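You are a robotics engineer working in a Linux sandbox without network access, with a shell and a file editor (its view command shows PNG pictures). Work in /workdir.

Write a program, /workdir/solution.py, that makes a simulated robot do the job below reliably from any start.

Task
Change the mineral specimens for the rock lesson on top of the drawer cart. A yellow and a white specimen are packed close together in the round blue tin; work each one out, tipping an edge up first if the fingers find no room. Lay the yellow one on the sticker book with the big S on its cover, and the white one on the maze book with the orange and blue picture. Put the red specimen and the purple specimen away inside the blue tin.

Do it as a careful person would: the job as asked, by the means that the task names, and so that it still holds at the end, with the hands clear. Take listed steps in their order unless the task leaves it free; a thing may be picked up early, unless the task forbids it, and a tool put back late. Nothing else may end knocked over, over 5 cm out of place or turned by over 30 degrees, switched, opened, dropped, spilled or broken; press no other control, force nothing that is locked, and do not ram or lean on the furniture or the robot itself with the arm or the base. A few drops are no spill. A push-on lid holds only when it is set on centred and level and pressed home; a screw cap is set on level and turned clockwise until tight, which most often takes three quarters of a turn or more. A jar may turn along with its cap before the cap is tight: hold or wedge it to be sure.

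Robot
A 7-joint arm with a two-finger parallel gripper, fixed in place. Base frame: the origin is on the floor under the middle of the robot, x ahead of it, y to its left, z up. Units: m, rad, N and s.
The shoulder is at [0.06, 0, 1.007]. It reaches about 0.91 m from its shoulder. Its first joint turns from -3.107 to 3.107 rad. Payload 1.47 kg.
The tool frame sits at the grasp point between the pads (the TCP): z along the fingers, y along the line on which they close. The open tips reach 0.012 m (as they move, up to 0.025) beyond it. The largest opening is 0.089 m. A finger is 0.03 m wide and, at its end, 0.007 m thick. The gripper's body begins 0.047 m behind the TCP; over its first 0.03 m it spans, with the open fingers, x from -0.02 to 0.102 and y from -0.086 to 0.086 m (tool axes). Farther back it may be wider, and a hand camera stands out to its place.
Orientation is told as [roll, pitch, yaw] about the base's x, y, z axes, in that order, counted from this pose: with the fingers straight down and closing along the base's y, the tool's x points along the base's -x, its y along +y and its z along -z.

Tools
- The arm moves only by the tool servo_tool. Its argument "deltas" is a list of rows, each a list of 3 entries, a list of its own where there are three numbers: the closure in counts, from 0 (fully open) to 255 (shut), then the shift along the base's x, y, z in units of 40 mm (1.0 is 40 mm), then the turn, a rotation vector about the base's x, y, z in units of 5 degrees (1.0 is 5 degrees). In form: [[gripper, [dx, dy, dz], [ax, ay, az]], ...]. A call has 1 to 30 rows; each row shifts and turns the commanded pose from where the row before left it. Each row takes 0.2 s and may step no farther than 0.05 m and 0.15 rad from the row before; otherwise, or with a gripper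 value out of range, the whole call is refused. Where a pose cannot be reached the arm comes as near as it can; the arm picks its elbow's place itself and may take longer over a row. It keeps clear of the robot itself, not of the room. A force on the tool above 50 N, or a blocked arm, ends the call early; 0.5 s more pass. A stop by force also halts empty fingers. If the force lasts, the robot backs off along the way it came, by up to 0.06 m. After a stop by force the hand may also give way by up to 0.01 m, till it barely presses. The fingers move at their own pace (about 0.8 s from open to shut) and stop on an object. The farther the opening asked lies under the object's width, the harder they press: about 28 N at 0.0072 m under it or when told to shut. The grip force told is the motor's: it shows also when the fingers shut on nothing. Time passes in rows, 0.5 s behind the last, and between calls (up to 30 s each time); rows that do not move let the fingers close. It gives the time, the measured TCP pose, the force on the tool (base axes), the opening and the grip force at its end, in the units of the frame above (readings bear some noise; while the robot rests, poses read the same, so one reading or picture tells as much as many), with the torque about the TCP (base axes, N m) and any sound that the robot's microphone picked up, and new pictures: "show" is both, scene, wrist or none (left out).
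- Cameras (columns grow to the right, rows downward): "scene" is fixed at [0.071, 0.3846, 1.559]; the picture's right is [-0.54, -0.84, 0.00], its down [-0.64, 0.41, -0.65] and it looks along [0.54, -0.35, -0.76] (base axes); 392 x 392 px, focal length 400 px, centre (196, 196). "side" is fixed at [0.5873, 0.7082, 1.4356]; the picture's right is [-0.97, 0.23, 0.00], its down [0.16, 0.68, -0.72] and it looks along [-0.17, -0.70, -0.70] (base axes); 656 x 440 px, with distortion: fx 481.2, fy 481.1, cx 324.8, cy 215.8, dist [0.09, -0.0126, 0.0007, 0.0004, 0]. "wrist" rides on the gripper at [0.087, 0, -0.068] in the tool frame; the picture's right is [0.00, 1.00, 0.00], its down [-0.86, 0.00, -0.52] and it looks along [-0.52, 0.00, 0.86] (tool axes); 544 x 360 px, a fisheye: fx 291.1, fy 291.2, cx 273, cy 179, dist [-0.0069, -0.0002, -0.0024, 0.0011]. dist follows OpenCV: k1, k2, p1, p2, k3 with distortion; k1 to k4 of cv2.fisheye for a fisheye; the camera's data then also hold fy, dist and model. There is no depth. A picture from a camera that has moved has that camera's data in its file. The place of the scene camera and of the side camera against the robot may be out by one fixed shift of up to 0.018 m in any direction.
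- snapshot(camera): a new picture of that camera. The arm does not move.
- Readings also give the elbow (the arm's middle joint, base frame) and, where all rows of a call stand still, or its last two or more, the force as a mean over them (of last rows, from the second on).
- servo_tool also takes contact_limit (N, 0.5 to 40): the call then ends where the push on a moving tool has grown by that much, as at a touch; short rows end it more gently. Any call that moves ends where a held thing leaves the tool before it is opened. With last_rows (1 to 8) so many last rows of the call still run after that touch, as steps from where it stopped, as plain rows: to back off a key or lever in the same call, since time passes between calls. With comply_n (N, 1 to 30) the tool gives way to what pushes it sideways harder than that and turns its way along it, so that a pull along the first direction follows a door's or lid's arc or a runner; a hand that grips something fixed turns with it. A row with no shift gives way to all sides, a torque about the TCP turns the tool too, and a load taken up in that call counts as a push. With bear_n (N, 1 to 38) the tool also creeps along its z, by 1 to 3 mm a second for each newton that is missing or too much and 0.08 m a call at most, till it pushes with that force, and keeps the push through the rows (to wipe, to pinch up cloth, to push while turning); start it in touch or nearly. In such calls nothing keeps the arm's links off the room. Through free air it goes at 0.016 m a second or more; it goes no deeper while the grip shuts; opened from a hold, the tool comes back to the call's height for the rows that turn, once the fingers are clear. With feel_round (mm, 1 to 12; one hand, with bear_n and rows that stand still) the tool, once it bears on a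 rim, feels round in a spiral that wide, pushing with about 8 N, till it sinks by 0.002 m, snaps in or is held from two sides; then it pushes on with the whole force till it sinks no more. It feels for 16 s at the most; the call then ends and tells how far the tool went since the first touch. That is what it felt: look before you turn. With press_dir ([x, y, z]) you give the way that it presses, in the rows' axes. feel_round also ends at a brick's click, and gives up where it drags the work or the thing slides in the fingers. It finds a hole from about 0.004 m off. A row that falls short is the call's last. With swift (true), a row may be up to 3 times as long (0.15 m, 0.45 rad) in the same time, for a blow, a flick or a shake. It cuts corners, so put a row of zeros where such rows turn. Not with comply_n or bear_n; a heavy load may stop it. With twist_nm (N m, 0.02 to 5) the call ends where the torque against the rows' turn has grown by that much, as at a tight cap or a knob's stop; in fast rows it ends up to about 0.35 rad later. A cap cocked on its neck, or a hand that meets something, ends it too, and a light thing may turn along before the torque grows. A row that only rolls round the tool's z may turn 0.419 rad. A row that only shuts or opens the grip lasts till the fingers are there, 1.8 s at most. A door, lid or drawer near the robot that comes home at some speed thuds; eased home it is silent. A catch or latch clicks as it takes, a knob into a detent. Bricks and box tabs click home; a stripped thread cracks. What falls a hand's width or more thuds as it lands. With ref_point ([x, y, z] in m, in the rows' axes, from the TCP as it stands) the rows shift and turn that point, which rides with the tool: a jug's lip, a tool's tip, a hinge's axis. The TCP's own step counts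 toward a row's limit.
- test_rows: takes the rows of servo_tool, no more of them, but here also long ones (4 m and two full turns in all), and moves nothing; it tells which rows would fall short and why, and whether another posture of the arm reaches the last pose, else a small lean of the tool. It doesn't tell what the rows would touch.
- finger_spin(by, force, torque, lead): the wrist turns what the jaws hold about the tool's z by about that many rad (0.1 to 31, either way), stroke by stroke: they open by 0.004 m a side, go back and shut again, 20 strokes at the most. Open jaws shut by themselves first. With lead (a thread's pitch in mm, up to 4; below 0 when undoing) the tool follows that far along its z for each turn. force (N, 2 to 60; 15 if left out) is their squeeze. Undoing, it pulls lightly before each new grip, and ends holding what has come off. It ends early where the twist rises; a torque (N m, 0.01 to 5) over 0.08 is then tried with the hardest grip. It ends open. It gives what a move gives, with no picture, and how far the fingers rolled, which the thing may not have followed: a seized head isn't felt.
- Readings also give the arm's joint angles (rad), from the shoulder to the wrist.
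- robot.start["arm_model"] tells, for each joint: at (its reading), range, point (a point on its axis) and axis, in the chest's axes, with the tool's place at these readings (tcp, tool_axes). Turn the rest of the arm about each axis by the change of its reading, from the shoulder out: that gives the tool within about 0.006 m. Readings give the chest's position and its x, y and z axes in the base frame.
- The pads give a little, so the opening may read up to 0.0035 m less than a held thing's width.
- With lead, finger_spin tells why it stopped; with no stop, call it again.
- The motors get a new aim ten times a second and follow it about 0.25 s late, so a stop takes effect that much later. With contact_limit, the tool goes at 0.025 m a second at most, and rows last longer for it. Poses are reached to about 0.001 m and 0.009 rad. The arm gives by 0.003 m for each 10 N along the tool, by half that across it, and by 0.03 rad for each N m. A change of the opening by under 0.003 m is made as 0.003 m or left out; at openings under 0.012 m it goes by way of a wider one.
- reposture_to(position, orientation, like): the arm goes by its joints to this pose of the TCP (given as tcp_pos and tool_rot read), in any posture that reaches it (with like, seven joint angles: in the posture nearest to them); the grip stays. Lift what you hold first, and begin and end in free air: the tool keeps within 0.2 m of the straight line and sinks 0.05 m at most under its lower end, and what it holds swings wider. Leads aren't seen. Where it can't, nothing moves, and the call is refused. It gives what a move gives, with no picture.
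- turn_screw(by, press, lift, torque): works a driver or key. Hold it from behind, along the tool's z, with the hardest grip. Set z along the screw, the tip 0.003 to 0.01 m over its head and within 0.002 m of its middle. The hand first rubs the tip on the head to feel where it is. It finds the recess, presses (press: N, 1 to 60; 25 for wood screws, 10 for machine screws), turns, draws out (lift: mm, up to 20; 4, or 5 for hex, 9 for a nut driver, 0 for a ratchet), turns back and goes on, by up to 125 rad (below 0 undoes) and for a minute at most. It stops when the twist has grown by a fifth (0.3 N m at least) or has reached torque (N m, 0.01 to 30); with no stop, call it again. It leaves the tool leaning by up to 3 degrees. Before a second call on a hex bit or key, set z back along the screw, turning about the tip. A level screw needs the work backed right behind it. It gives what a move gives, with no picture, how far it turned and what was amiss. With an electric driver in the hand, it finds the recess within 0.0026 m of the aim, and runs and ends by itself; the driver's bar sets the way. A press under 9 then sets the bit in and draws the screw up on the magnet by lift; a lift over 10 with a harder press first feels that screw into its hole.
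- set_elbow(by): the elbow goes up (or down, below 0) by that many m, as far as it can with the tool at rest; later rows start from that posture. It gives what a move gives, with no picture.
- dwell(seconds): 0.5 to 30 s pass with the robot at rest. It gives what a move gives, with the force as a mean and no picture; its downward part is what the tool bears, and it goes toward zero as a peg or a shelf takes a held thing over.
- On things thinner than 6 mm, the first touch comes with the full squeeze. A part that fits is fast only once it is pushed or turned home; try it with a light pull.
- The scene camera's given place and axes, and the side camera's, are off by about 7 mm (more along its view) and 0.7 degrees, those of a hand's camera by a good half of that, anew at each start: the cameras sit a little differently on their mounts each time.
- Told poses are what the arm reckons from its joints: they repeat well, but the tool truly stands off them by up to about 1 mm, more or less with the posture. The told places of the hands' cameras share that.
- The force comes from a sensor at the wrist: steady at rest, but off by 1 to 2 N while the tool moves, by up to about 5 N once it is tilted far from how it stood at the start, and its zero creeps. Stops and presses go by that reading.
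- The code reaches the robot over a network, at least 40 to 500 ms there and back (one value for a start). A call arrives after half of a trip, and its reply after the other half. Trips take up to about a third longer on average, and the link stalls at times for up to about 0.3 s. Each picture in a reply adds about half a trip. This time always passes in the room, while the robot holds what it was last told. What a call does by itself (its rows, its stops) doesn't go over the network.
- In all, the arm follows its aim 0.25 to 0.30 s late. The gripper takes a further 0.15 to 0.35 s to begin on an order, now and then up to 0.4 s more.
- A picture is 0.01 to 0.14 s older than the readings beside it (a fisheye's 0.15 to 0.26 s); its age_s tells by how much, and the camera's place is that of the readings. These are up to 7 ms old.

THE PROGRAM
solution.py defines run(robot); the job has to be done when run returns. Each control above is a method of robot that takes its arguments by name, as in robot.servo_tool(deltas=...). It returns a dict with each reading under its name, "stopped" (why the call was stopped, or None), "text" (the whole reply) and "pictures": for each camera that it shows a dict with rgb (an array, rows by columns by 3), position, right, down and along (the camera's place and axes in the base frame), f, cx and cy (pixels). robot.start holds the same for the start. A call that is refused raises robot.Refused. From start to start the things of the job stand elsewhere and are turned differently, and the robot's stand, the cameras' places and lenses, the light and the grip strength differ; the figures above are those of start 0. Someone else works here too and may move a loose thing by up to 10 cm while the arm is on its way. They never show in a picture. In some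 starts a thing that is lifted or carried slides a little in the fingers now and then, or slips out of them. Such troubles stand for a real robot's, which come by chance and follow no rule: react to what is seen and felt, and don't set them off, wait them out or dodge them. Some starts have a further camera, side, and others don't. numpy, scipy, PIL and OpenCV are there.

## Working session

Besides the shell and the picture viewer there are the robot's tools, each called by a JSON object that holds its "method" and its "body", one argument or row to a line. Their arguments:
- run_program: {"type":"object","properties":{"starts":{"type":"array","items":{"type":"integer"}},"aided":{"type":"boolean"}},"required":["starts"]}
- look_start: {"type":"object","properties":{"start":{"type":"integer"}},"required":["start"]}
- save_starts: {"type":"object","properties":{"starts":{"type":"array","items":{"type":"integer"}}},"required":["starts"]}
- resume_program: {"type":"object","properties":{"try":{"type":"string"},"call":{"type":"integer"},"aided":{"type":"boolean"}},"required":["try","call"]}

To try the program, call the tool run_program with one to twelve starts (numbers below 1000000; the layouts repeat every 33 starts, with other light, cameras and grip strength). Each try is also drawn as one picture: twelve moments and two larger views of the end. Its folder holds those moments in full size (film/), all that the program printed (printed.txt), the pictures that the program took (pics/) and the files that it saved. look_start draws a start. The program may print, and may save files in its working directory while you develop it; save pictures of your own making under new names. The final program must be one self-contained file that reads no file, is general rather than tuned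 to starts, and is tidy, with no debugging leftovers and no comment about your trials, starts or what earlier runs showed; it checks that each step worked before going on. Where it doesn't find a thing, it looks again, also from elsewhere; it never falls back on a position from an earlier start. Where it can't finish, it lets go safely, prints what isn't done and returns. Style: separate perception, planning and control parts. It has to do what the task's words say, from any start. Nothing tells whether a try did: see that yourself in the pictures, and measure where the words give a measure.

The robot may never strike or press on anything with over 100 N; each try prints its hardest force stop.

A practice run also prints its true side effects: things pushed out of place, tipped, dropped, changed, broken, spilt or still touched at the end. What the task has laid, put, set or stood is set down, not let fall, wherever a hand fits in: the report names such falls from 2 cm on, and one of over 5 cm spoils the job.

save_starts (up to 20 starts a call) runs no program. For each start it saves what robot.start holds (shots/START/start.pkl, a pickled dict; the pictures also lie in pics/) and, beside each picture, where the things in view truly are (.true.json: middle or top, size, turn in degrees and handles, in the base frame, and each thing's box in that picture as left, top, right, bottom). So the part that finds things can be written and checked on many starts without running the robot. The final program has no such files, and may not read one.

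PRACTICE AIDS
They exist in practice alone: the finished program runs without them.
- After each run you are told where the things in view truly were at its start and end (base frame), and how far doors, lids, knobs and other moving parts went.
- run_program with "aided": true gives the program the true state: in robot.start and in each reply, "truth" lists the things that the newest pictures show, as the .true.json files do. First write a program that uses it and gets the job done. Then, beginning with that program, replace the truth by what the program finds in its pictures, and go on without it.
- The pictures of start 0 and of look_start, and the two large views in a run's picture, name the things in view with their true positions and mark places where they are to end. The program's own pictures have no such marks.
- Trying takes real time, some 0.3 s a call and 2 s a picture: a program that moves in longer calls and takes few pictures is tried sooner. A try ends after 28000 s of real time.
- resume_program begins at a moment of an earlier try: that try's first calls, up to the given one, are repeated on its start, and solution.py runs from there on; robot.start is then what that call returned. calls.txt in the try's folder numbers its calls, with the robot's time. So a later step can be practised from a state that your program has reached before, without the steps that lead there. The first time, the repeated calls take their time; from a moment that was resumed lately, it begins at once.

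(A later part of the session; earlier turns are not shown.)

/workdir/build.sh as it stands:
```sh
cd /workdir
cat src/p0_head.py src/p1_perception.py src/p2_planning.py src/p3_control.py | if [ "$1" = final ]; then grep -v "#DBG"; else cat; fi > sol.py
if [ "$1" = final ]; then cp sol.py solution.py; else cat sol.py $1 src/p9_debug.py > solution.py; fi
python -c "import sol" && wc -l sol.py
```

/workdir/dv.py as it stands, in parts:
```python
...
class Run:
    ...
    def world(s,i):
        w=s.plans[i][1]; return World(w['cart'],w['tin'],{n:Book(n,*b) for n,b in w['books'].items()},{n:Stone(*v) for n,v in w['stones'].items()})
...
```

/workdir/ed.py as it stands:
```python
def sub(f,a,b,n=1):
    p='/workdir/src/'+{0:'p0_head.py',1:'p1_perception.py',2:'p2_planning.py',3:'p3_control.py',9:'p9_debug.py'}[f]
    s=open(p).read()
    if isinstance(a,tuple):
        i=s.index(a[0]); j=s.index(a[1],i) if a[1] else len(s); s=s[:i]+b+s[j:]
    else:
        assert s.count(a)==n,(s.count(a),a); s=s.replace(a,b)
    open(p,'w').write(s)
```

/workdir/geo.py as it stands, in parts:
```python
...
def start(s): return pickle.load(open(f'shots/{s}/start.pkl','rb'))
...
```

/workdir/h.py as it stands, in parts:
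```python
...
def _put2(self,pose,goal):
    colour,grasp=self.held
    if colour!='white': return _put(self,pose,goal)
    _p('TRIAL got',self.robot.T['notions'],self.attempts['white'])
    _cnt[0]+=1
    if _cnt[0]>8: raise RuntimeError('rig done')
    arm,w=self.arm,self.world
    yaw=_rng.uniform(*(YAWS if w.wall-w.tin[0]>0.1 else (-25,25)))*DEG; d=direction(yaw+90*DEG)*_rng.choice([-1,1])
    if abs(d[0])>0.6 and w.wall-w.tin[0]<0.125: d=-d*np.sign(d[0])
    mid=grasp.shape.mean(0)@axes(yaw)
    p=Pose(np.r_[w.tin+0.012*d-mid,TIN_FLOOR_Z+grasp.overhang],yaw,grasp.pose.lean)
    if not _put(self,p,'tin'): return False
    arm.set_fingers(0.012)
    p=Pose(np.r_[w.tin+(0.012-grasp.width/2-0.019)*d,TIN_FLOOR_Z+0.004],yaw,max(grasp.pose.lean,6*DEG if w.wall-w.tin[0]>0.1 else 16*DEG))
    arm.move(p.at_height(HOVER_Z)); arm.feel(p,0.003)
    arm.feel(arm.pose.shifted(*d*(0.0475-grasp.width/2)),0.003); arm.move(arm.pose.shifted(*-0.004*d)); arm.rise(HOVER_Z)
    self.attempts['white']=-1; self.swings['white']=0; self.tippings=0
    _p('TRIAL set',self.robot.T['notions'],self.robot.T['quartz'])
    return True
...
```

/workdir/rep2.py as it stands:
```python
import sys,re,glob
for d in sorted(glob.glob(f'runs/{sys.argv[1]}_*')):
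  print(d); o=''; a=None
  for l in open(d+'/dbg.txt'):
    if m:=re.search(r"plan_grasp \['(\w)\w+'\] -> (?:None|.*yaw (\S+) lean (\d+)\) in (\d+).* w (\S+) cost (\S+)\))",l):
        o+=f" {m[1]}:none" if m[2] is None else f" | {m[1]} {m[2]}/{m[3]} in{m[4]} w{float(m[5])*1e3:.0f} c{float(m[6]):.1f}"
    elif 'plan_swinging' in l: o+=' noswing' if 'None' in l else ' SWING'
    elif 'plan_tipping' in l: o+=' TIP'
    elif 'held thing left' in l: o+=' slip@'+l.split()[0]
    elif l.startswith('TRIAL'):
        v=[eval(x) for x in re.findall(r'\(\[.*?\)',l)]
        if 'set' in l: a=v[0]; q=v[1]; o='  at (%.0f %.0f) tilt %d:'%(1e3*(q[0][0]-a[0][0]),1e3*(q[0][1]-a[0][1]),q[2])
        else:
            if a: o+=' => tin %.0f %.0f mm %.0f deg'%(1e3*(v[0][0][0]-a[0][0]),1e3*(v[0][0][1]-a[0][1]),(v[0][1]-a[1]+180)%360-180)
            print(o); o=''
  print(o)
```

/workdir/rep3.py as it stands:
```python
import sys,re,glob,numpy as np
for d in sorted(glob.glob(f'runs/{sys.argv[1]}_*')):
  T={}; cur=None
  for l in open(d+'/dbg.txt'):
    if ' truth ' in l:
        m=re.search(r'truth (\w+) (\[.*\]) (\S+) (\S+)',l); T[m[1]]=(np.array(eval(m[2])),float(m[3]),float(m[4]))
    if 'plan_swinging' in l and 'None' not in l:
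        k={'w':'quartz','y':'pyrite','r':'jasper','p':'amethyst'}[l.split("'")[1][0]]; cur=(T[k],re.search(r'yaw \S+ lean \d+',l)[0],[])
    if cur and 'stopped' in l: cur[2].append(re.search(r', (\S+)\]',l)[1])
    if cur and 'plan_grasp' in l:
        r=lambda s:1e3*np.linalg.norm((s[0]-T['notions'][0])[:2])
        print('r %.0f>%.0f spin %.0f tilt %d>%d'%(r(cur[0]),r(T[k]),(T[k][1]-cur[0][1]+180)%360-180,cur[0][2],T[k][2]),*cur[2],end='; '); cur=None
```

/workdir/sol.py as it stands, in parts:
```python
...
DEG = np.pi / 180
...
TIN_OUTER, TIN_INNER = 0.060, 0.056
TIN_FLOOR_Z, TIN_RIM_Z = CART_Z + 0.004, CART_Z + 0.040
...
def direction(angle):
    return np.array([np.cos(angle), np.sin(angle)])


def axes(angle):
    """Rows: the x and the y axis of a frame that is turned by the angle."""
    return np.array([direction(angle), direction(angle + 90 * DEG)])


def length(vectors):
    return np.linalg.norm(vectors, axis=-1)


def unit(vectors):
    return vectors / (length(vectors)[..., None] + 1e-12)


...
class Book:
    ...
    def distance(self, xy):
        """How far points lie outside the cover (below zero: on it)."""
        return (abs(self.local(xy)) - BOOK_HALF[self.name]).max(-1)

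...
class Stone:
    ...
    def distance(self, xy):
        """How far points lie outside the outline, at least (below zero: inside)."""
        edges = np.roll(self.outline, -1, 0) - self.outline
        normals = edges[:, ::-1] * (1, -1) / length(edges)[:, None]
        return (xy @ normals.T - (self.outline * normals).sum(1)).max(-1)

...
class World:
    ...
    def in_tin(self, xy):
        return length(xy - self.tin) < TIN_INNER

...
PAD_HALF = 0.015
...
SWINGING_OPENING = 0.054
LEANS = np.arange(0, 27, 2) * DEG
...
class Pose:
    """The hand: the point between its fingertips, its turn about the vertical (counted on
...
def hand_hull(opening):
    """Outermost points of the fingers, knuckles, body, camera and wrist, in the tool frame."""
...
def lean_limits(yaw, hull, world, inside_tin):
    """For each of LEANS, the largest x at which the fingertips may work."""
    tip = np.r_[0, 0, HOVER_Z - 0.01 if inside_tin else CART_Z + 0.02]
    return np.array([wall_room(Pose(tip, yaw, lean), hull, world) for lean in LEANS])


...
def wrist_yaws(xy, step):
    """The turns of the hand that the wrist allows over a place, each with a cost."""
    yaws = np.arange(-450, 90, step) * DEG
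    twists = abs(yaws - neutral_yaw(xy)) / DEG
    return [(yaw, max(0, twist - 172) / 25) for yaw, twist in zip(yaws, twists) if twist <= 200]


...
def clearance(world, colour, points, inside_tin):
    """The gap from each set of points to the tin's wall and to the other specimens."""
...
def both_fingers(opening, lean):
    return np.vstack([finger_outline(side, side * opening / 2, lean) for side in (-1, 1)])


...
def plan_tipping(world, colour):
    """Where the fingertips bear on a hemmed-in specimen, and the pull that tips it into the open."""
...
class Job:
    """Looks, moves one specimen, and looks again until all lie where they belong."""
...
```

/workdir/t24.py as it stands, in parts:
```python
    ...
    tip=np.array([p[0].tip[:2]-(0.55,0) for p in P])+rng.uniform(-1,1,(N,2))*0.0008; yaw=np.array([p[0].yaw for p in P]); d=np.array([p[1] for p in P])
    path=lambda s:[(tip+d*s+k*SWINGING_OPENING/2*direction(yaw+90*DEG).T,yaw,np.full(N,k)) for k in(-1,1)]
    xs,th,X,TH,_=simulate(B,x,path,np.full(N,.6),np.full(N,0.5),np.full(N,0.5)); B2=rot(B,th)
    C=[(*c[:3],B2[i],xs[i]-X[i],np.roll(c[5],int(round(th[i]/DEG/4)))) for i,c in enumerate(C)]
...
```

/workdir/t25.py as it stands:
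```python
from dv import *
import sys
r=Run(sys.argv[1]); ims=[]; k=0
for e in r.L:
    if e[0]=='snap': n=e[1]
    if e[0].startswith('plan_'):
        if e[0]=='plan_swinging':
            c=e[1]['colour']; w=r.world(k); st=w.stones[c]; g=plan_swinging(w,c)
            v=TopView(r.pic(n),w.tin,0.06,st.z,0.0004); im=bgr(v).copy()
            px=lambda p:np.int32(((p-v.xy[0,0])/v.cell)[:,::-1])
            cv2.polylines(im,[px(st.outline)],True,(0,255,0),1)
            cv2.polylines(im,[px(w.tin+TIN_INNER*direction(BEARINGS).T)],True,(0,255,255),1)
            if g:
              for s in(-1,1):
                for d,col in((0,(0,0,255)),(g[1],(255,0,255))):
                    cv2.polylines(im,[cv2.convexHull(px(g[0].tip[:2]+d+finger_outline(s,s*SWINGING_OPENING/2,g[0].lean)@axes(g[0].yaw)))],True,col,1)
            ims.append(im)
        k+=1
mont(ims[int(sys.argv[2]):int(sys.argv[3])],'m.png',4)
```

```bash
cd /workdir && python rep2.py 026; python rep2.py 027
```

```text
runs/026_start44
 | y -5/4 in6 w32 c0.7 | w 5/14 in0 w34 c1.3
  at (1 -32) tilt 0: w:none noswing TIP w:none noswing TIP w:none noswing TIP w:none noswing w:none noswing w:none noswing w:none noswing w:none noswing w:none noswing w:none noswing w:none noswing w:none noswing w:none noswing w:none noswing | r -30/4 in0 w41 c1.4 | p -105/0 in0 w38 c0.4 w:none noswing | p -105/0 in0 w37 c0.4 w:none noswing | p -105/0 in0 w38 c0.4 w:none noswing | p -105/0 in0 w38 c0.4 w:none noswing | p -105/0 in0 w37 c0.3 w:none noswing | p -105/0 in0 w38 c0.4 w:none noswing | p -105/0 in0 w38 c0.4 w:none noswing | p -105/0 in0 w38 c0.4 w:none noswing | p -105/0 in0 w37 c0.3 w:none noswing | p -105/0 in0 w38 c0.3 w:none noswing | p -105/0 in0 w38 c0.4 w:none noswing | p -105/0 in0 w37 c0.4 w:none noswing | p -105/0 in0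 w38 c0.4 w:none noswing | p -105/0 in0 w38 c0.4 w:none noswing
runs/026_start52
 | y -10/0 in6 w31 c0.3 | w 5/0 in2 w34 c0.0
  at (-28 -18) tilt 0: | w -150/0 in12 w51 c6.9 SWING | w 15/0 in12 w51 c6.8 SWING | w -30/0 in8 w37 c1.2 => tin -4 2 mm -1 deg
  at (3 -33) tilt 0: | w -90/0 in12 w50 c6.4 SWING | w -105/0 in10 w50 c7.1 SWING | w -135/0 in6 w36 c0.9 => tin -2 0 mm -1 deg
  at (-36 -6) tilt 0: | w 10/0 in12 w53 c6.8 SWING | w -150/0 in8 w47 c7.5 SWING | w -125/0 in6 w36 c1.1 => tin 0 -1 mm 0 deg
  at (4 36) tilt 0: | w -95/0 in14 w52 c8.9 SWING | w -110/0 in12 w53 c7.2 SWING | w 15/0 in8 w36 c1.4 => tin 5 2 mm -3 deg
  at (33 10) tilt 0: | w 15/0 in14 w52 c7.3 SWING | w 0/0 in14 w53 c7.0 SWING | w -50/0 in8 w35 c1.8 => tin 2 -5 mm -2 deg
  at (-30 -21) tilt 0: | w -145/0 in10 w53 c7.7 SWING | w -125/0 in10 w47 c6.3 SWING | w -100/0 in8 w36 c1.3 => tin 1 -2 mm 0 deg
  at (-8 -36) tilt 0: | w -100/0 in12 w53 c7.4 SWING | w -85/0 in8 w47 c5.8 SWING | w -60/0 in6 w37 c1.0 => tin 1 -1 mm 0 deg
  at (35 9) tilt 0: | w 15/0 in14 w52 c8.1 SWING | w -145/0 in8 w50 c5.5 SWING | w -90/0 in8 w34 c1.1 => tin 0 4 mm 1 deg

runs/027_start51
 | w -75/0 in8 w44 c6.0 SWING | w -25/0 in6 w40 c3.2 SWING | w -15/4 in4 w38 c0.6
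  at (-29 -19) tilt 64: | w -145/0 in10 w44 c4.5 SWING | w -125/0 in8 w40 c2.3 slip@135 => tin 2 -2 mm -1 deg
 slip@140 | w -125/0 in4 w40 c2.8 slip@161 slip@163 slip@164 slip@165 | w -90/0 in8 w38 c3.7 noswing => tin 4 -5 mm -1 deg
  at (-35 -7) tilt 64: | w 10/0 in12 w49 c7.6 SWING | w -145/0 in8 w41 c3.3 SWING | w -105/0 in8 w38 c1.0 => tin 3 -5 mm 1 deg
  at (1 37) tilt 64: | w -90/0 in8 w49 c5.4 SWING | w -60/0 in8 w39 c1.7 slip@313 slip@315 slip@317 | w -30/0 in8 w39 c2.7 => tin 5 5 mm -1 deg
 slip@345 | w -30/0 in0 w30 c0.1 => tin 5 5 mm -1 deg
  at (-33 -24) tilt 106: | w 30/0 in12 w47 c9.2 SWING | w 25/0 in12 w48 c9.4 SWING | w 15/0 in12 w47 c8.6 SWING | w 0/0 in8 w45 c7.0 SWING | w -35/0 in6 w30 c0.6 => tin -2 2 mm -1 deg
  at (-6 -41) tilt 106: | w -105/0 in10 w48 c10.5 noswing | w -100/0 in14 w48 c10.0 SWING | w -120/0 in10 w46 c8.4 SWING | w 10/0 in8 w30 c1.4 => tin -17 -12 mm 5 deg
  at (35 14) tilt 107: | w 25/0 in12 w50 c9.1 SWING | w -125/0 in10 w42 c10.6 SWING | w -100/0 in2 w29 c0.4 => tin 0 2 mm 1 deg
```

```bash
cd /workdir && python - <<'E'
from ed import sub
sub(2,('def plan_swinging(','def plan_tipping('),'''def swinging_strokes(world, stone):
    """Places behind the specimen for a finger's edge, pulls from there towards the
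    tin's middle, and how deep each of them bites into the specimen's outline."""
    centre, border = stone.centre, stone.border()
    edges = np.repeat(border + 0.0025 * unit(border - centre), 3, axis=0)
    ahead = np.resize((0, 0.6, 1.2), (len(edges), 1)) * (centre - edges)
    pulls = 0.022 * unit(world.tin + ahead - edges)
    bites = -stone.distance(edges + 0.7 * pulls)
    useful = ((bites > 0) & ((edges - centre) @ (centre - world.tin) > 0)
              & (length(edges - world.tin) < TIN_INNER - 0.003))
    return edges[useful], pulls[useful], bites[useful]


def plan_swinging(world, colour):
    """For a specimen at the tin's wall: a pose with one finger's edge in the gap behind its end,
    and the pull that swings this end into the open. None if there is no such gap."""
    stone = world.stones[colour]
    if not world.in_tin(stone.centre) or length(stone.outline - world.tin).max() < TIN_INNER - 0.012:
        return None
    edges, pulls, bites = swinging_strokes(world, stone)
    corners = [np.array([end * PAD_HALF, side * (SWINGING_OPENING / 2 + depth)])
               for end, side, depth in product((-1, 1), (-1, 1), (0, TIP_THICKNESS))]
    hull, options = hand_hull(SWINGING_OPENING), []
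    for yaw, strain in wrist_yaws(stone.centre, 10):
        limits = lean_limits(yaw, hull, world, inside_tin=True)
        for (lean, limit), corner in product(zip(LEANS[::3], limits[::3]), corners):
            tips = edges - corner @ axes(yaw)
            fingers = tips[:, None] + both_fingers(SWINGING_OPENING, lean).reshape(2, 1, -1, 2) @ axes(yaw)
            swept = np.concatenate([fingers, fingers + pulls[:, None]], axis=2)
            free = np.maximum(*(clearance(world, colour, swept, inside) for inside in (True, False)))
            free = np.minimum(free, stone.distance(fingers).min(-1)).min(0)
            for k in np.flatnonzero((free > 0.001) & (np.maximum(tips, tips + pulls)[:, 0] < limit)):
                pose = Pose(np.r_[tips[k], TIN_FLOOR_Z + 0.004 + PAD_HALF * np.sin(lean)], yaw, lean)
                options.append((strain + abs(yaw) / 10 + 3 * lean - bites[k] / 0.002, pose, pulls[k]))
    return min(options, key=lambda option: option[0])[1:] if options else None


''')
sub(2,'''PAD_HALF = 0.015
''','''PAD_HALF, TIP_THICKNESS = 0.015, 0.007
''')
sub(2,"(PAD_HALF, 0.007), (0.009","(PAD_HALF, TIP_THICKNESS), (0.009")
E
sh build.sh
python - <<'E'
s=open('/workdir/t24.py').read()
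s=s.replace("for k in(-1,1)]\n","for k in(-1,1)]+[(tip+d*s+k*(SWINGING_OPENING/2+0.007)*direction(yaw+90*DEG).T,yaw,np.full(N,-k)) for k in(-1,1)]\n").replace("np.full(N,0.5),np.full(N,0.5))","np.full(N,0.5),np.full(N,0.5),dt=2.5e-4)")
open('/workdir/t24.py','w').write(s)
E
export OMP_NUM_THREADS=1; ( python t24.py 0.472 > a.txt &  python t24.py 0.427 > b.txt; wait); cat a.txt b.txt | sed 's/costs \[\]//'
```

```text
1301 sol.py
0.472 67 
 noplan 0 (0.8s)  tin 4/2 spin [19. 31. 41.] med 2.3 left 22 
 noplan 0 (0.7s)  tin 4/2 spin [18. 26. 36.] med 2.2 left 6 
 noplan 0 (0.8s)  tin 4/2 spin [18. 36. 44.] med 2.7 left 2 
 noplan 0 (1.1s)  tin 1/0 spin [17. 29. 42.] med 2.3 left 1 [4.]
0.427 91 
 noplan 1 (0.8s) costs [9] tin 4/2 spin [17. 29. 40.] med 8.3 left 81 
 noplan 3 (0.8s) costs [26, 12, 10] tin 5/3 spin [14. 28. 39.] med 7.0 left 74 
 noplan 2 (1.0s) costs [16, 4] tin 2/1 spin [20. 32. 41.] med 5.8 left 64 
 noplan 5 (0.9s) costs [6, 6, 3, 10, 11] tin 2/1 spin [18. 30. 39.] med 6.8 left 53 [ 3.  3.  3.  4.  4.  4.  4.  4.  5.  5.  5.  5.  5.  6.  6.  6.  6.  6.
  6.  6.  7.  7.  7.  7.  7.  7.  7.  7.  7.  7.  8.  8.  8.  8.  9.  9.
  9.  9.  9.  9. 10. 11. 12. 12. 14. 14. 17. 20. 21. 22. 25. 99. 99.]
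```

```bash
cd /workdir && python - <<'E'
from dv import *
D={}
for d in glob.glob('runs/0*/log.pkl'):
    try: r=Run(d.split('/')[1]); w=r.plans[0][1]; D.setdefault(int(re.findall(r'start(\d+)',d)[0])%33,round(float(w['tin'][0]-w['cart'][0]),3))
    except Exception: pass
print(dict(sorted(D.items())))
E
sed -i 's/if _cnt\[0\]>8/if _cnt[0]>5/' h.py; cat >> h.py <<'E'
_nc=Job.next_colour
Job.next_colour=lambda s:(c if (c:=_nc(s)) in('yellow','white') and s.attempts[c]<10 else None)
E
sh build.sh h.py
```

```text
{0: 0.078, 1: 0.078, 2: 0.057, 3: 0.076, 4: 0.077, 5: 0.077, 6: 0.078, 7: 0.077, 8: 0.076, 9: 0.078, 10: 0.077, 11: 0.123, 12: 0.047, 13: 0.077, 14: 0.04, 15: 0.043, 16: 0.078, 17: 0.038, 18: 0.076, 19: 0.042}
1301 sol.py
```

{"method": "run_program", "body": {
  "starts": [44],
  "aided": true
}}

```text
start 44: the program ran to its end; ended at 1028 s after 517 calls; force stops 0; side effects: none; picture: runs/028_start44/film.png
truly, at the start (base frame, m): pyrite specimen middle [0.668, 0.12, 0.805], turned 180.0 degrees; sticker book middle [0.536, 0.153, 0.793], turned -78.0 degrees; quartz specimen middle [0.72, 0.121, 0.808], turned 180.0 degrees; puzzle book middle [0.523, -0.006, 0.792], turned -176.0 degrees; jasper specimen middle [0.673, 0.265, 0.801], turned -82.0 degrees; notions tin middle [0.696, 0.12, 0.81], turned 180.0 degrees; amethyst specimen middle [0.635, -0.058, 0.803], turned -167.0 degrees
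truly, at the end (base frame, m): pyrite specimen middle [0.534, 0.153, 0.807], turned 180.0 degrees; sticker book middle [0.536, 0.153, 0.793], turned -78.0 degrees; quartz specimen middle [0.726, 0.137, 0.809], turned 163.0 degrees; puzzle book middle [0.523, -0.006, 0.792], turned -176.0 degrees; jasper specimen middle [0.673, 0.265, 0.801], turned -82.0 degrees; notions tin middle [0.703, 0.119, 0.81], turned -167.0 degrees; amethyst specimen middle [0.635, -0.058, 0.803], turned -167.0 degrees; cart crayon drawer middle [0.558, 0.115, 0.704], slid to 0.0 (shut 0.0, open 0.23); cart pencil drawer middle [0.558, 0.115, 0.619], slid to 0.0 (shut 0.0, open 0.23); coloured pencil middle [0.546, -0.043, 0.61], turned -1.0 degrees; cart marker drawer middle [0.558, 0.115, 0.535], slid to 0.0 (shut 0.0, open 0.23)
truly, parts that move: cart crayon drawer slides from 0 (shut) to 230 (open) mm: 0 at the start, 0 to 0 on the way, 0 at the end; cart pencil drawer slides from 0 (shut) to 230 (open) mm: 0 at the start, 0 to 0 on the way, 0 at the end; cart marker drawer slides from 0 (shut) to 230 (open) mm: 0 at the start, 0 to 0 on the way, 0 at the end; copier copy key slides from 0 (shut) to 3 (open) mm: -0 at the start, -0 to -0 on the way, -0 at the end; cart letter drawer slides from 0 (shut) to 230 (open) mm: 0 at the start, 0 to 0 on the way, 0 at the end
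Setback: the fingers rode up a sloping flank of the white specimen.
Stopped: rig done.
Not done: the white specimen is not at the maze book.
Not done: the red specimen is not at the tin.
Not done: the purple specimen is not at the tin.
```

```bash
cd /workdir && python rep2.py 028; python rep3.py 028; python t25.py 028_start44 0 8
```

```text
runs/028_start44
 | y -10/4 in6 w31 c0.8 | w 5/14 in0 w34 c1.4
  at (1 -32) tilt 0: w:none SWING | w -45/20 in11 w45 c12.1 SWING | w -30/16 in4 w36 c2.3 => tin 3 -1 mm 2 deg
  at (18 -31) tilt 0: | w -50/26 in3 w51 c24.5 SWING | w -40/24 in10 w51 c13.1 SWING | w -30/20 in6 w50 c6.8 SWING | w 15/16 in4 w35 c2.7 => tin 2 1 mm 3 deg
  at (-4 -35) tilt 0: w:none SWING | w -40/14 in9 w44 c12.7 SWING | w -30/16 in4 w36 c2.4 => tin 0 -3 mm 3 deg
  at (-6 37) tilt 0: w:none noswing TIP | w -30/14 in8 w40 c8.2 noswing slip@350 | w 15/10 in5 w37 c5.7 noswing => tin 1 1 mm -1 deg
  at (15 35) tilt 64: | w -310/26 in4 w50 c32.8 SWING | w -315/24 in7 w49 c26.2 SWING | w -320/24 in10 w49 c20.0 SWING | w -325/22 in12 w47 c16.6 SWING | w -325/22 in12 w48 c15.9 SWING | w 25/18 in14 w45 c11.3 slip@511 => tin 1 1 mm 0 deg

r 32>29 spin 2 tilt 0>0; r 29>25 spin -27 tilt 0>0; r 36>35 spin 4 tilt 0>0; r 34>27 spin 3 tilt 0>0; r 27>24 spin -25 tilt 0>0; r 32>28 spin 5 tilt 0>0; r 28>25 spin -25 tilt 0>0; r 37>37 spin -2 tilt 64>64; r 37>36 spin -2 tilt 64>64; r 36>36 spin -1 tilt 64>64; r 36>36 spin 0 tilt 64>64; r 36>35 spin 3 tilt 64>64; 
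```

```bash
cd /workdir && sh build.sh && rm -rf src_028 && cp -r src src_028
```

```text
1301 sol.py
```

{"method": "run_program", "body": {
  "starts": [46,51,67,68,69,70,72,74,77,78],
  "aided": true
}}

```text
start 46: the program ran to its end; ended at 278 s after 187 calls; force stops 0; side effects: none; picture: runs/029_start46/film.png
truly, at the start (base frame, m): pyrite specimen middle [0.522, 0.119, 0.805], turned 180.0 degrees; sticker book middle [0.371, 0.318, 0.793], turned -169.0 degrees; quartz specimen middle [0.574, 0.12, 0.808], turned 180.0 degrees; puzzle book middle [0.39, 0.039, 0.792], turned -15.0 degrees; jasper specimen middle [0.426, 0.159, 0.801], turned 4.0 degrees; notions tin middle [0.55, 0.119, 0.81], turned 180.0 degrees; amethyst specimen middle [0.609, 0.014, 0.803], turned 97.0 degrees
truly, at the end (base frame, m): pyrite specimen middle [0.366, 0.319, 0.807], turned 180.0 degrees; sticker book middle [0.371, 0.318, 0.793], turned -169.0 degrees; quartz specimen middle [0.392, 0.04, 0.809], turned 173.0 degrees; puzzle book middle [0.39, 0.039, 0.792], turned -15.0 degrees; jasper specimen middle [0.575, 0.125, 0.805], turned 29.0 degrees; notions tin middle [0.55, 0.119, 0.81], turned -180.0 degrees; amethyst specimen middle [0.531, 0.098, 0.807], turned -10.0 degrees
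truly, parts that move: cart crayon drawer slides from 0 (shut) to 230 (open) mm: 0 at the start, 0 to 0 on the way, 0 at the end; cart pencil drawer slides from 0 (shut) to 230 (open) mm: 0 at the start, 0 to 0 on the way, 0 at the end; cart marker drawer slides from 0 (shut) to 230 (open) mm: 0 at the start, 0 to 0 on the way, 0 at the end; copier copy key slides from 0 (shut) to 3 (open) mm: -0 at the start, -0 to -0 on the way, -0 at the end; cart letter drawer slides from 0 (shut) to 230 (open) mm: 0 at the start, 0 to 0 on the way, 0 at the end; copier power key slides from 0 (shut) to 3 (open) mm: -0 at the start, -0 to -0 on the way, -0 at the end; cart counter drawer slides from 0 (shut) to 230 (open) mm: 0 at the start, 0 to 0 on the way, 0 at the end
All four specimens are in their places.

start 51: the program ran to its end; ended at 363 s after 246 calls; force stops 0; side effects: none; picture: runs/029_start51/film.png
truly, at the start (base frame, m): pyrite specimen middle [0.573, 0.174, 0.805], turned 180.0 degrees; sticker book middle [0.424, 0.244, 0.793], turned 57.0 degrees; quartz specimen middle [0.624, 0.175, 0.808], turned 180.0 degrees; puzzle book middle [0.593, -0.021, 0.792], turned -56.0 degrees; jasper specimen middle [0.601, 0.289, 0.801], turned 98.0 degrees; notions tin middle [0.6, 0.174, 0.81], turned 180.0 degrees; amethyst specimen middle [0.458, 0.006, 0.803], turned 166.0 degrees; pocket paint case middle [0.453, -0.325, 0.814], turned -90.0 degrees; copier copy key middle [0.443, -0.518, 0.901], slid to -0.0 (shut 0.0, open 0.003); pencil box middle [0.598, -0.34, 0.829], turned -90.0 degrees; copier power key middle [0.538, -0.518, 0.901], slid to -0.0 (shut 0.0, open 0.003)
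truly, at the end (base frame, m): pyrite specimen middle [0.421, 0.246, 0.807], turned 180.0 degrees; sticker book middle [0.424, 0.244, 0.793], turned 57.0 degrees; quartz specimen middle [0.596, -0.019, 0.809], turned 166.0 degrees; puzzle book middle [0.593, -0.021, 0.792], turned -56.0 degrees; jasper specimen middle [0.626, 0.173, 0.805], turned 57.0 degrees; notions tin middle [0.6, 0.175, 0.81], turned -180.0 degrees; amethyst specimen middle [0.577, 0.183, 0.807], turned 165.0 degrees
truly, parts that move: copier copy key slides from 0 (shut) to 3 (open) mm: -0 at the start, -0 to -0 on the way, -0 at the end; copier power key slides from 0 (shut) to 3 (open) mm: -0 at the start, -0 to -0 on the way, -0 at the end; cart crayon drawer slides from 0 (shut) to 230 (open) mm: 0 at the start, 0 to 0 on the way, 0 at the end; cart pencil drawer slides from 0 (shut) to 230 (open) mm: 0 at the start, 0 to 0 on the way, 0 at the end; cart marker drawer slides from 0 (shut) to 230 (open) mm: 0 at the start, 0 to 0 on the way, 0 at the end; cart letter drawer slides from 0 (shut) to 230 (open) mm: 0 at the start, 0 to 0 on the way, 0 at the end
Setback: the red specimen is not where it was.
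All four specimens are in their places.

start 67: the program ran to its end; ended at 413 s after 284 calls; force stops 0; side effects: none; picture: runs/029_start67/film.png
truly, at the start (base frame, m): pyrite specimen middle [0.522, 0.134, 0.805], turned 180.0 degrees; sticker book middle [0.392, 0.275, 0.793], turned -175.0 degrees; quartz specimen middle [0.574, 0.135, 0.808], turned 180.0 degrees; puzzle book middle [0.377, -0.004, 0.792], turned -168.0 degrees; jasper specimen middle [0.599, 0.237, 0.801], turned -109.0 degrees; notions tin middle [0.55, 0.134, 0.81], turned 180.0 degrees; amethyst specimen middle [0.581, -0.039, 0.803], turned 18.0 degrees; cart crayon drawer middle [0.458, 0.165, 0.704], slid to 0.0 (shut 0.0, open 0.23); pocket paint case middle [0.403, -0.275, 0.814], turned -90.0 degrees
truly, at the end (base frame, m): pyrite specimen middle [0.388, 0.275, 0.807], turned 180.0 degrees; sticker book middle [0.392, 0.275, 0.793], turned -175.0 degrees; quartz specimen middle [0.379, -0.004, 0.809], turned 169.0 degrees; puzzle book middle [0.377, -0.004, 0.792], turned -168.0 degrees; jasper specimen middle [0.583, 0.113, 0.803], turned -87.0 degrees; notions tin middle [0.552, 0.123, 0.81], turned 178.0 degrees; amethyst specimen middle [0.532, 0.121, 0.807], turned 15.0 degrees
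truly, parts that move: cart crayon drawer slides from 0 (shut) to 230 (open) mm: 0 at the start, 0 to 0 on the way, 0 at the end; cart pencil drawer slides from 0 (shut) to 230 (open) mm: 0 at the start, 0 to 0 on the way, 0 at the end; copier copy key slides from 0 (shut) to 3 (open) mm: -0 at the start, -0 to -0 on the way, -0 at the end; copier power key slides from 0 (shut) to 3 (open) mm: -0 at the start, -0 to -0 on the way, -0 at the end; cart marker drawer slides from 0 (shut) to 230 (open) mm: 0 at the start, 0 to 0 on the way, 0 at the end; cart letter drawer slides from 0 (shut) to 230 (open) mm: 0 at the start, 0 to 0 on the way, 0 at the end
Setback: the red specimen slipped out of the fingers.
Setback: the red specimen slipped out of the fingers.
All four specimens are in their places.

start 68: the program ran to its end; ended at 396 s after 275 calls; force stops 0; side effects: none; picture: runs/029_start68/film.png
truly, at the start (base frame, m): pyrite specimen middle [0.602, 0.17, 0.805], turned 180.0 degrees; sticker book middle [0.465, 0.331, 0.793], turned -172.0 degrees; quartz specimen middle [0.653, 0.171, 0.808], turned 180.0 degrees; puzzle book middle [0.484, 0.105, 0.792], turned -96.0 degrees; jasper specimen middle [0.675, 0.33, 0.801], turned -105.0 degrees; notions tin middle [0.629, 0.17, 0.81], turned 180.0 degrees; amethyst specimen middle [0.486, -0.007, 0.803], turned -9.0 degrees; crayon middle [0.495, 0.149, 0.695], turned 2.0 degrees; crayon middle [0.499, 0.184, 0.695], turned -6.0 degrees; cart crayon drawer middle [0.558, 0.165, 0.704], slid to 0.0 (shut 0.0, open 0.23); crayon middle [0.501, 0.246, 0.695], turned 6.0 degrees; crayon middle [0.497, 0.277, 0.695], turned 1.0 degrees; pocket paint case middle [0.503,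 -0.275, 0.814], turned -90.0 degrees
truly, at the end (base frame, m): pyrite specimen middle [0.462, 0.331, 0.807], turned -180.0 degrees; sticker book middle [0.465, 0.331, 0.793], turned -172.0 degrees; quartz specimen middle [0.486, 0.106, 0.809], turned -180.0 degrees; puzzle book middle [0.484, 0.105, 0.792], turned -96.0 degrees; jasper specimen middle [0.657, 0.163, 0.805], turned 173.0 degrees; notions tin middle [0.629, 0.17, 0.81], turned 180.0 degrees; amethyst specimen middle [0.607, 0.177, 0.807], turned -9.0 degrees
truly, parts that move: cart crayon drawer slides from 0 (shut) to 230 (open) mm: 0 at the start, 0 to 0 on the way, 0 at the end; cart pencil drawer slides from 0 (shut) to 230 (open) mm: 0 at the start, 0 to 0 on the way, 0 at the end; cart marker drawer slides from 0 (shut) to 230 (open) mm: 0 at the start, 0 to 0 on the way, 0 at the end; copier copy key slides from 0 (shut) to 3 (open) mm: -0 at the start, -0 to -0 on the way, -0 at the end
Setback: the red specimen slipped out of the fingers.
Setback: the red specimen is not where it was.
Setback: the red specimen slipped out of the fingers.
All four specimens are in their places.

start 69: the program ran to its end; ended at 288 s after 197 calls; force stops 0; side effects: none; picture: runs/029_start69/film.png
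truly, at the start (base frame, m): pyrite specimen middle [0.573, 0.215, 0.805], turned 180.0 degrees; sticker book middle [0.399, 0.318, 0.793], turned -1.0 degrees; quartz specimen middle [0.624, 0.216, 0.808], turned 180.0 degrees; puzzle book middle [0.452, 0.081, 0.792], turned 14.0 degrees; jasper specimen middle [0.663, 0.319, 0.801], turned 96.0 degrees; notions tin middle [0.6, 0.215, 0.81], turned 180.0 degrees; amethyst specimen middle [0.53, -0.037, 0.803], turned -138.0 degrees
truly, at the end (base frame, m): pyrite specimen middle [0.397, 0.321, 0.807], turned 180.0 degrees; sticker book middle [0.399, 0.318, 0.793], turned -1.0 degrees; quartz specimen middle [0.455, 0.081, 0.809], turned 176.0 degrees; puzzle book middle [0.452, 0.081, 0.792], turned 14.0 degrees; jasper specimen middle [0.625, 0.217, 0.805], turned 90.0 degrees; notions tin middle [0.6, 0.215, 0.81], turned 180.0 degrees; amethyst specimen middle [0.577, 0.204, 0.807], turned 148.0 degrees
truly, parts that move: cart crayon drawer slides from 0 (shut) to 230 (open) mm: 0 at the start, 0 to 0 on the way, 0 at the end; cart pencil drawer slides from 0 (shut) to 230 (open) mm: 0 at the start, 0 to 0 on the way, 0 at the end; cart marker drawer slides from 0 (shut) to 230 (open) mm: 0 at the start, 0 to 0 on the way, 0 at the end; cart letter drawer slides from 0 (shut) to 230 (open) mm: 0 at the start, 0 to 0 on the way, 0 at the end; copier copy key slides from 0 (shut) to 3 (open) mm: -0 at the start, -0 to -0 on the way, -0 at the end; copier power key slides from 0 (shut) to 3 (open) mm: -0 at the start, -0 to -0 on the way, -0 at the end
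Setback: the purple specimen is not where it was.
All four specimens are in their places.

start 70: the program ran to its end; ended at 752 s after 520 calls; force stops 0; side effects: none; picture: runs/029_start70/film.png
truly, at the start (base frame, m): pyrite specimen middle [0.573, 0.223, 0.805], turned 180.0 degrees; sticker book middle [0.425, 0.337, 0.793], turned -112.0 degrees; quartz specimen middle [0.624, 0.224, 0.808], turned 180.0 degrees; puzzle book middle [0.428, 0.09, 0.792], turned -54.0 degrees; jasper specimen middle [0.56, 0.357, 0.801], turned 140.0 degrees; notions tin middle [0.6, 0.223, 0.81], turned 180.0 degrees; amethyst specimen middle [0.606, 0.04, 0.803], turned -175.0 degrees; pocket paint case middle [0.453, -0.275, 0.814], turned -90.0 degrees; pencil box middle [0.598, -0.29, 0.829], turned -90.0 degrees; copier copy key middle [0.443, -0.468, 0.901], slid to -0.0 (shut 0.0, open 0.003); copier power key middle [0.538, -0.468, 0.901], slid to -0.0 (shut 0.0, open 0.003)
truly, at the end (base frame, m): pyrite specimen middle [0.423, 0.338, 0.807], turned 180.0 degrees; sticker book middle [0.425, 0.337, 0.793], turned -112.0 degrees; quartz specimen middle [0.433, 0.09, 0.809], turned -179.0 degrees; puzzle book middle [0.428, 0.09, 0.792], turned -54.0 degrees; jasper specimen middle [0.627, 0.222, 0.805], turned 177.0 degrees; notions tin middle [0.6, 0.228, 0.81], turned 177.0 degrees; amethyst specimen middle [0.584, 0.159, 0.805], turned 158.0 degrees
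truly, parts that move: copier copy key slides from 0 (shut) to 3 (open) mm: -0 at the start, -0 to -0 on the way, -0 at the end; copier power key slides from 0 (shut) to 3 (open) mm: -0 at the start, -0 to -0 on the way, -0 at the end; cart crayon drawer slides from 0 (shut) to 230 (open) mm: 0 at the start, 0 to 0 on the way, 0 at the end; cart pencil drawer slides from 0 (shut) to 230 (open) mm: 0 at the start, 0 to 0 on the way, 0 at the end; cart marker drawer slides from 0 (shut) to 230 (open) mm: 0 at the start, 0 to 0 on the way, 0 at the end; cart letter drawer slides from 0 (shut) to 230 (open) mm: 0 at the start, 0 to 0 on the way, 0 at the end
Setback: the purple specimen slipped out of the fingers.
Setback: the purple specimen is not where it was.
Setback: the purple specimen is not where it was.
Setback: the purple specimen is not where it was.
Setback: the purple specimen is not where it was.
Setback: the purple specimen is not where it was.
Setback: the purple specimen is not where it was.
Setback: the purple specimen is not where it was.
Setback: the purple specimen is not where it was.
Setback: the purple specimen is not where it was.
Setback: the purple specimen is not where it was.
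Setback: the purple specimen is not where it was.
Setback: the purple specimen is not where it was.
Setback: the purple specimen is not where it was.
Not done: the purple specimen is not at the tin.

start 72: the program ran to its end; ended at 411 s after 283 calls; force stops 0; side effects: none; picture: runs/029_start72/film.png
truly, at the start (base frame, m): pyrite specimen middle [0.573, 0.271, 0.805], turned 180.0 degrees; sticker book middle [0.412, 0.365, 0.793], turned 12.0 degrees; quartz specimen middle [0.624, 0.272, 0.808], turned 180.0 degrees; puzzle book middle [0.454, 0.108, 0.792], turned -169.0 degrees; jasper specimen middle [0.65, 0.412, 0.801], turned -6.0 degrees; notions tin middle [0.6, 0.271, 0.81], turned 180.0 degrees; amethyst specimen middle [0.616, 0.074, 0.803], turned 53.0 degrees; cart crayon drawer middle [0.508, 0.215, 0.704], slid to 0.0 (shut 0.0, open 0.23); pocket paint case middle [0.453, -0.225, 0.814], turned -90.0 degrees
truly, at the end (base frame, m): pyrite specimen middle [0.409, 0.367, 0.807], turned 180.0 degrees; sticker book middle [0.412, 0.365, 0.793], turned 12.0 degrees; quartz specimen middle [0.456, 0.11, 0.809], turned 177.0 degrees; puzzle book middle [0.455, 0.108, 0.792], turned -169.0 degrees; jasper specimen middle [0.6, 0.261, 0.803], turned 36.0 degrees; notions tin middle [0.6, 0.274, 0.81], turned 180.0 degrees; amethyst specimen middle [0.595, 0.304, 0.807], turned -146.0 degrees
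truly, parts that move: cart crayon drawer slides from 0 (shut) to 230 (open) mm: 0 at the start, 0 to 0 on the way, 0 at the end; cart pencil drawer slides from 0 (shut) to 230 (open) mm: 0 at the start, 0 to 0 on the way, 0 at the end; cart marker drawer slides from 0 (shut) to 230 (open) mm: 0 at the start, 0 to 0 on the way, 0 at the end; cart letter drawer slides from 0 (shut) to 230 (open) mm: 0 at the start, 0 to 0 on the way, 0 at the end
Setback: the red specimen slipped out of the fingers.
Setback: the red specimen slipped out of the fingers.
Setback: the red specimen slipped out of the fingers.
All four specimens are in their places.

start 74: the program ran to its end; ended at 255 s after 182 calls; force stops 0; side effects: none; picture: runs/029_start74/film.png
truly, at the start (base frame, m): pyrite specimen middle [0.573, 0.227, 0.805], turned 180.0 degrees; sticker book middle [0.455, 0.347, 0.793], turned -82.0 degrees; quartz specimen middle [0.624, 0.228, 0.808], turned 180.0 degrees; puzzle book middle [0.403, 0.077, 0.792], turned 5.0 degrees; jasper specimen middle [0.667, 0.358, 0.801], turned 17.0 degrees; notions tin middle [0.6, 0.227, 0.81], turned 180.0 degrees; amethyst specimen middle [0.484, 0.248, 0.803], turned -177.0 degrees
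truly, at the end (base frame, m): pyrite specimen middle [0.452, 0.348, 0.807], turned -175.0 degrees; sticker book middle [0.455, 0.347, 0.793], turned -82.0 degrees; quartz specimen middle [0.405, 0.079, 0.809], turned -179.0 degrees; puzzle book middle [0.403, 0.077, 0.792], turned 5.0 degrees; jasper specimen middle [0.63, 0.236, 0.805], turned 27.0 degrees; notions tin middle [0.603, 0.228, 0.81], turned 180.0 degrees; amethyst specimen middle [0.578, 0.227, 0.807], turned -175.0 degrees
truly, parts that move: cart crayon drawer slides from 0 (shut) to 230 (open) mm: 0 at the start, 0 to 0 on the way, 0 at the end; cart pencil drawer slides from 0 (shut) to 230 (open) mm: 0 at the start, 0 to 0 on the way, 0 at the end; cart marker drawer slides from 0 (shut) to 230 (open) mm: 0 at the start, 0 to 0 on the way, 0 at the end; cart letter drawer slides from 0 (shut) to 230 (open) mm: 0 at the start, 0 to 0 on the way, 0 at the end
All four specimens are in their places.

start 77: the program ran to its end; ended at 298 s after 187 calls; force stops 0; side effects: none; picture: runs/029_start77/film.png
truly, at the start (base frame, m): pyrite specimen middle [0.668, 0.12, 0.805], turned 180.0 degrees; sticker book middle [0.536, 0.153, 0.793], turned -78.0 degrees; quartz specimen middle [0.72, 0.121, 0.808], turned 180.0 degrees; puzzle book middle [0.523, -0.006, 0.792], turned -176.0 degrees; jasper specimen middle [0.673, 0.265, 0.801], turned -82.0 degrees; notions tin middle [0.696, 0.12, 0.81], turned 180.0 degrees; amethyst specimen middle [0.635, -0.058, 0.803], turned -167.0 degrees; pocket paint case middle [0.503, -0.325, 0.814], turned -90.0 degrees
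truly, at the end (base frame, m): pyrite specimen middle [0.534, 0.153, 0.807], turned 180.0 degrees; sticker book middle [0.536, 0.153, 0.793], turned -78.0 degrees; quartz specimen middle [0.524, -0.009, 0.809], turned 169.0 degrees; puzzle book middle [0.523, -0.006, 0.792], turned -176.0 degrees; jasper specimen middle [0.721, 0.117, 0.805], turned -102.0 degrees; notions tin middle [0.696, 0.12, 0.81], turned 180.0 degrees; amethyst specimen middle [0.677, 0.124, 0.807], turned -86.0 degrees
truly, parts that move: cart crayon drawer slides from 0 (shut) to 230 (open) mm: 0 at the start, 0 to 0 on the way, 0 at the end; cart pencil drawer slides from 0 (shut) to 230 (open) mm: 0 at the start, 0 to 0 on the way, 0 at the end; cart marker drawer slides from 0 (shut) to 230 (open) mm: 0 at the start, 0 to 0 on the way, 0 at the end; cart letter drawer slides from 0 (shut) to 230 (open) mm: 0 at the start, 0 to 0 on the way, 0 at the end; copier copy key slides from 0 (shut) to 3 (open) mm: -0 at the start, -0 to -0 on the way, -0 at the end; copier power key slides from 0 (shut) to 3 (open) mm: -0 at the start, -0 to -0 on the way, -0 at the end
All four specimens are in their places.

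start 78: the program ran to its end; ended at 351 s after 232 calls; force stops 0; side effects: none; picture: runs/029_start78/film.png
truly, at the start (base frame, m): pyrite specimen middle [0.543, 0.171, 0.805], turned 180.0 degrees; sticker book middle [0.414, 0.321, 0.793], turned 163.0 degrees; quartz specimen middle [0.595, 0.172, 0.808], turned -180.0 degrees; puzzle book middle [0.426, 0.105, 0.792], turned -96.0 degrees; jasper specimen middle [0.665, 0.331, 0.801], turned 76.0 degrees; notions tin middle [0.571, 0.17, 0.81], turned 180.0 degrees; amethyst specimen middle [0.646, -0.029, 0.803], turned 136.0 degrees
truly, at the end (base frame, m): pyrite specimen middle [0.411, 0.323, 0.807], turned 180.0 degrees; sticker book middle [0.414, 0.321, 0.793], turned 163.0 degrees; quartz specimen middle [0.43, 0.106, 0.809], turned 180.0 degrees; puzzle book middle [0.426, 0.105, 0.792], turned -96.0 degrees; jasper specimen middle [0.597, 0.169, 0.805], turned 88.0 degrees; notions tin middle [0.571, 0.17, 0.81], turned -180.0 degrees; amethyst specimen middle [0.554, 0.151, 0.8], turned 111.0 degrees
truly, parts that move: cart crayon drawer slides from 0 (shut) to 230 (open) mm: 0 at the start, 0 to 0 on the way, 0 at the end; cart pencil drawer slides from 0 (shut) to 230 (open) mm: 0 at the start, 0 to 0 on the way, 0 at the end; cart marker drawer slides from 0 (shut) to 230 (open) mm: 0 at the start, 0 to 0 on the way, 0 at the end; cart letter drawer slides from 0 (shut) to 230 (open) mm: 0 at the start, 0 to 0 on the way, 0 at the end; copier power key slides from 0 (shut) to 3 (open) mm: -0 at the start, -0 to -0 on the way, -0 at the end; copier copy key slides from 0 (shut) to 3 (open) mm: -0 at the start, -0 to -0 on the way, -0 at the end
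Setback: the white specimen is not where it was.
Setback: the purple specimen slipped out of the fingers.
All four specimens are in their places.
```

```bash
cd /workdir && python rep.py 029
```

```text
46 | y -10/0 w32 c0.4 | w 5/4 w36 c0.5 | r -5/0 w38 c-0.0 | p -30/12 w37 c1.6
51 | y -10/0 w32 c0.4 | w 5/4 w35 c0.4 | r -90/0 w39 c0.4 still_there! | r 20/10 w47 c3.2 noswing P:cart | r -35/0 w47 c1.7 | p -20/0 w38 c0.3
67 | y -10/0 w32 c0.3 | w 0/4 w35 c0.4 | r 5/8 w47 c3.1 noswing P:cart SLIP@119 jas from [0.599, 0.236, 0.809] to [0.623, 0.229, 0.801] | r 0/12 w46 c4.6 noswing P:cart | r -125/0 w39 c0.5 SLIP@185 jas from [0.552, 0.253, 0.81] to [0.56, 0.199, 0.802] SLIP@185 not from [0.55, 0.134, 0.81] to [0.551, 0.125, 0.81] | r -85/6 w46 c2.8 | p 0/4 w39 c1.3
68 | y -10/0 w31 c0.2 stop@41 z0.8313 | w 5/0 w34 c0.1 | r 10/4 w47 c1.8 SLIP@120 jas from [0.675, 0.33, 0.809] to [0.673, 0.306, 0.801] | r 5/4 w46 c1.6 still_there! | r -125/0 w40 c0.8 SLIP@178 jas from [0.61, 0.337, 0.81] to [0.602, 0.28, 0.801] | r 25/0 w40 c0.5 | p -15/0 w38 c0.3
69 | y -10/0 w32 c0.2 | w 5/4 w34 c0.4 | r 10/12 w47 c2.9 | p -110/0 w37 c0.4
70 | y -10/0 w31 c0.4 | w 5/4 w34 c0.5 | r -50/0 w38 c0.4 | p -5/0 w38 c0.2 SLIP@164 jas from [0.628, 0.22, 0.805] to [0.627, 0.222, 0.805] SLIP@164 not from [0.6, 0.223, 0.81] to [0.6, 0.228, 0.81] SLIP@164 ame from [0.605, 0.04, 0.812] to [0.584, 0.159, 0.805] | p -105/0 w47 c5.3 noswing still_there! | p -105/0 w47 c5.2 noswing still_there! | p -105/0 w47 c5.3 noswing still_there! | p -105/0 w48 c5.4 noswing still_there! | p -105/0 w48 c6.1 noswing still_there! | p -105/0 w47 c5.4 noswing still_there! | p -105/0 w47 c5.0 noswing still_there! | p -105/0 w47 c5.4 noswing still_there! | p -105/0 w
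72 | y -10/0 w32 c0.3 | w 10/4 w33 c0.4 | r -15/8 w40 c1.9 SLIP@119 jas from [0.65, 0.413, 0.809] to [0.652, 0.395, 0.801] | r -10/8 w40 c3.0 noswing P:cart SLIP@150 jas from [0.652, 0.395, 0.808] to [0.643, 0.409, 0.801] | r -35/10 w42 c4.1 noswing P:cart | r -55/0 w40 c0.2 SLIP@218 jas from [0.546, 0.371, 0.809] to [0.6, 0.26, 0.803] SLIP@218 not from [0.6, 0.271, 0.81] to [0.6, 0.272, 0.81] | p -75/2 w38 c0.8
74 | y -5/0 w32 c0.3 stop@40 z0.8311 | w 5/4 w35 c0.4 | r 5/12 w39 c2.1 | p 0/0 w39 c0.1
77 | y -10/4 w32 c0.9 | w 0/14 w36 c1.4 | r 15/4 w48 c2.1 | p -105/0 w37 c0.4
78 | y -10/0 w32 c0.5 | w 0/0 w35 c0.0 | r -15/12 w47 c2.7 | p -10/8 w37 c1.0 SLIP@178 ame from [0.645, -0.03, 0.812] to [0.622, 0.044, 0.813] | p -125/0 w34 c0.4
```

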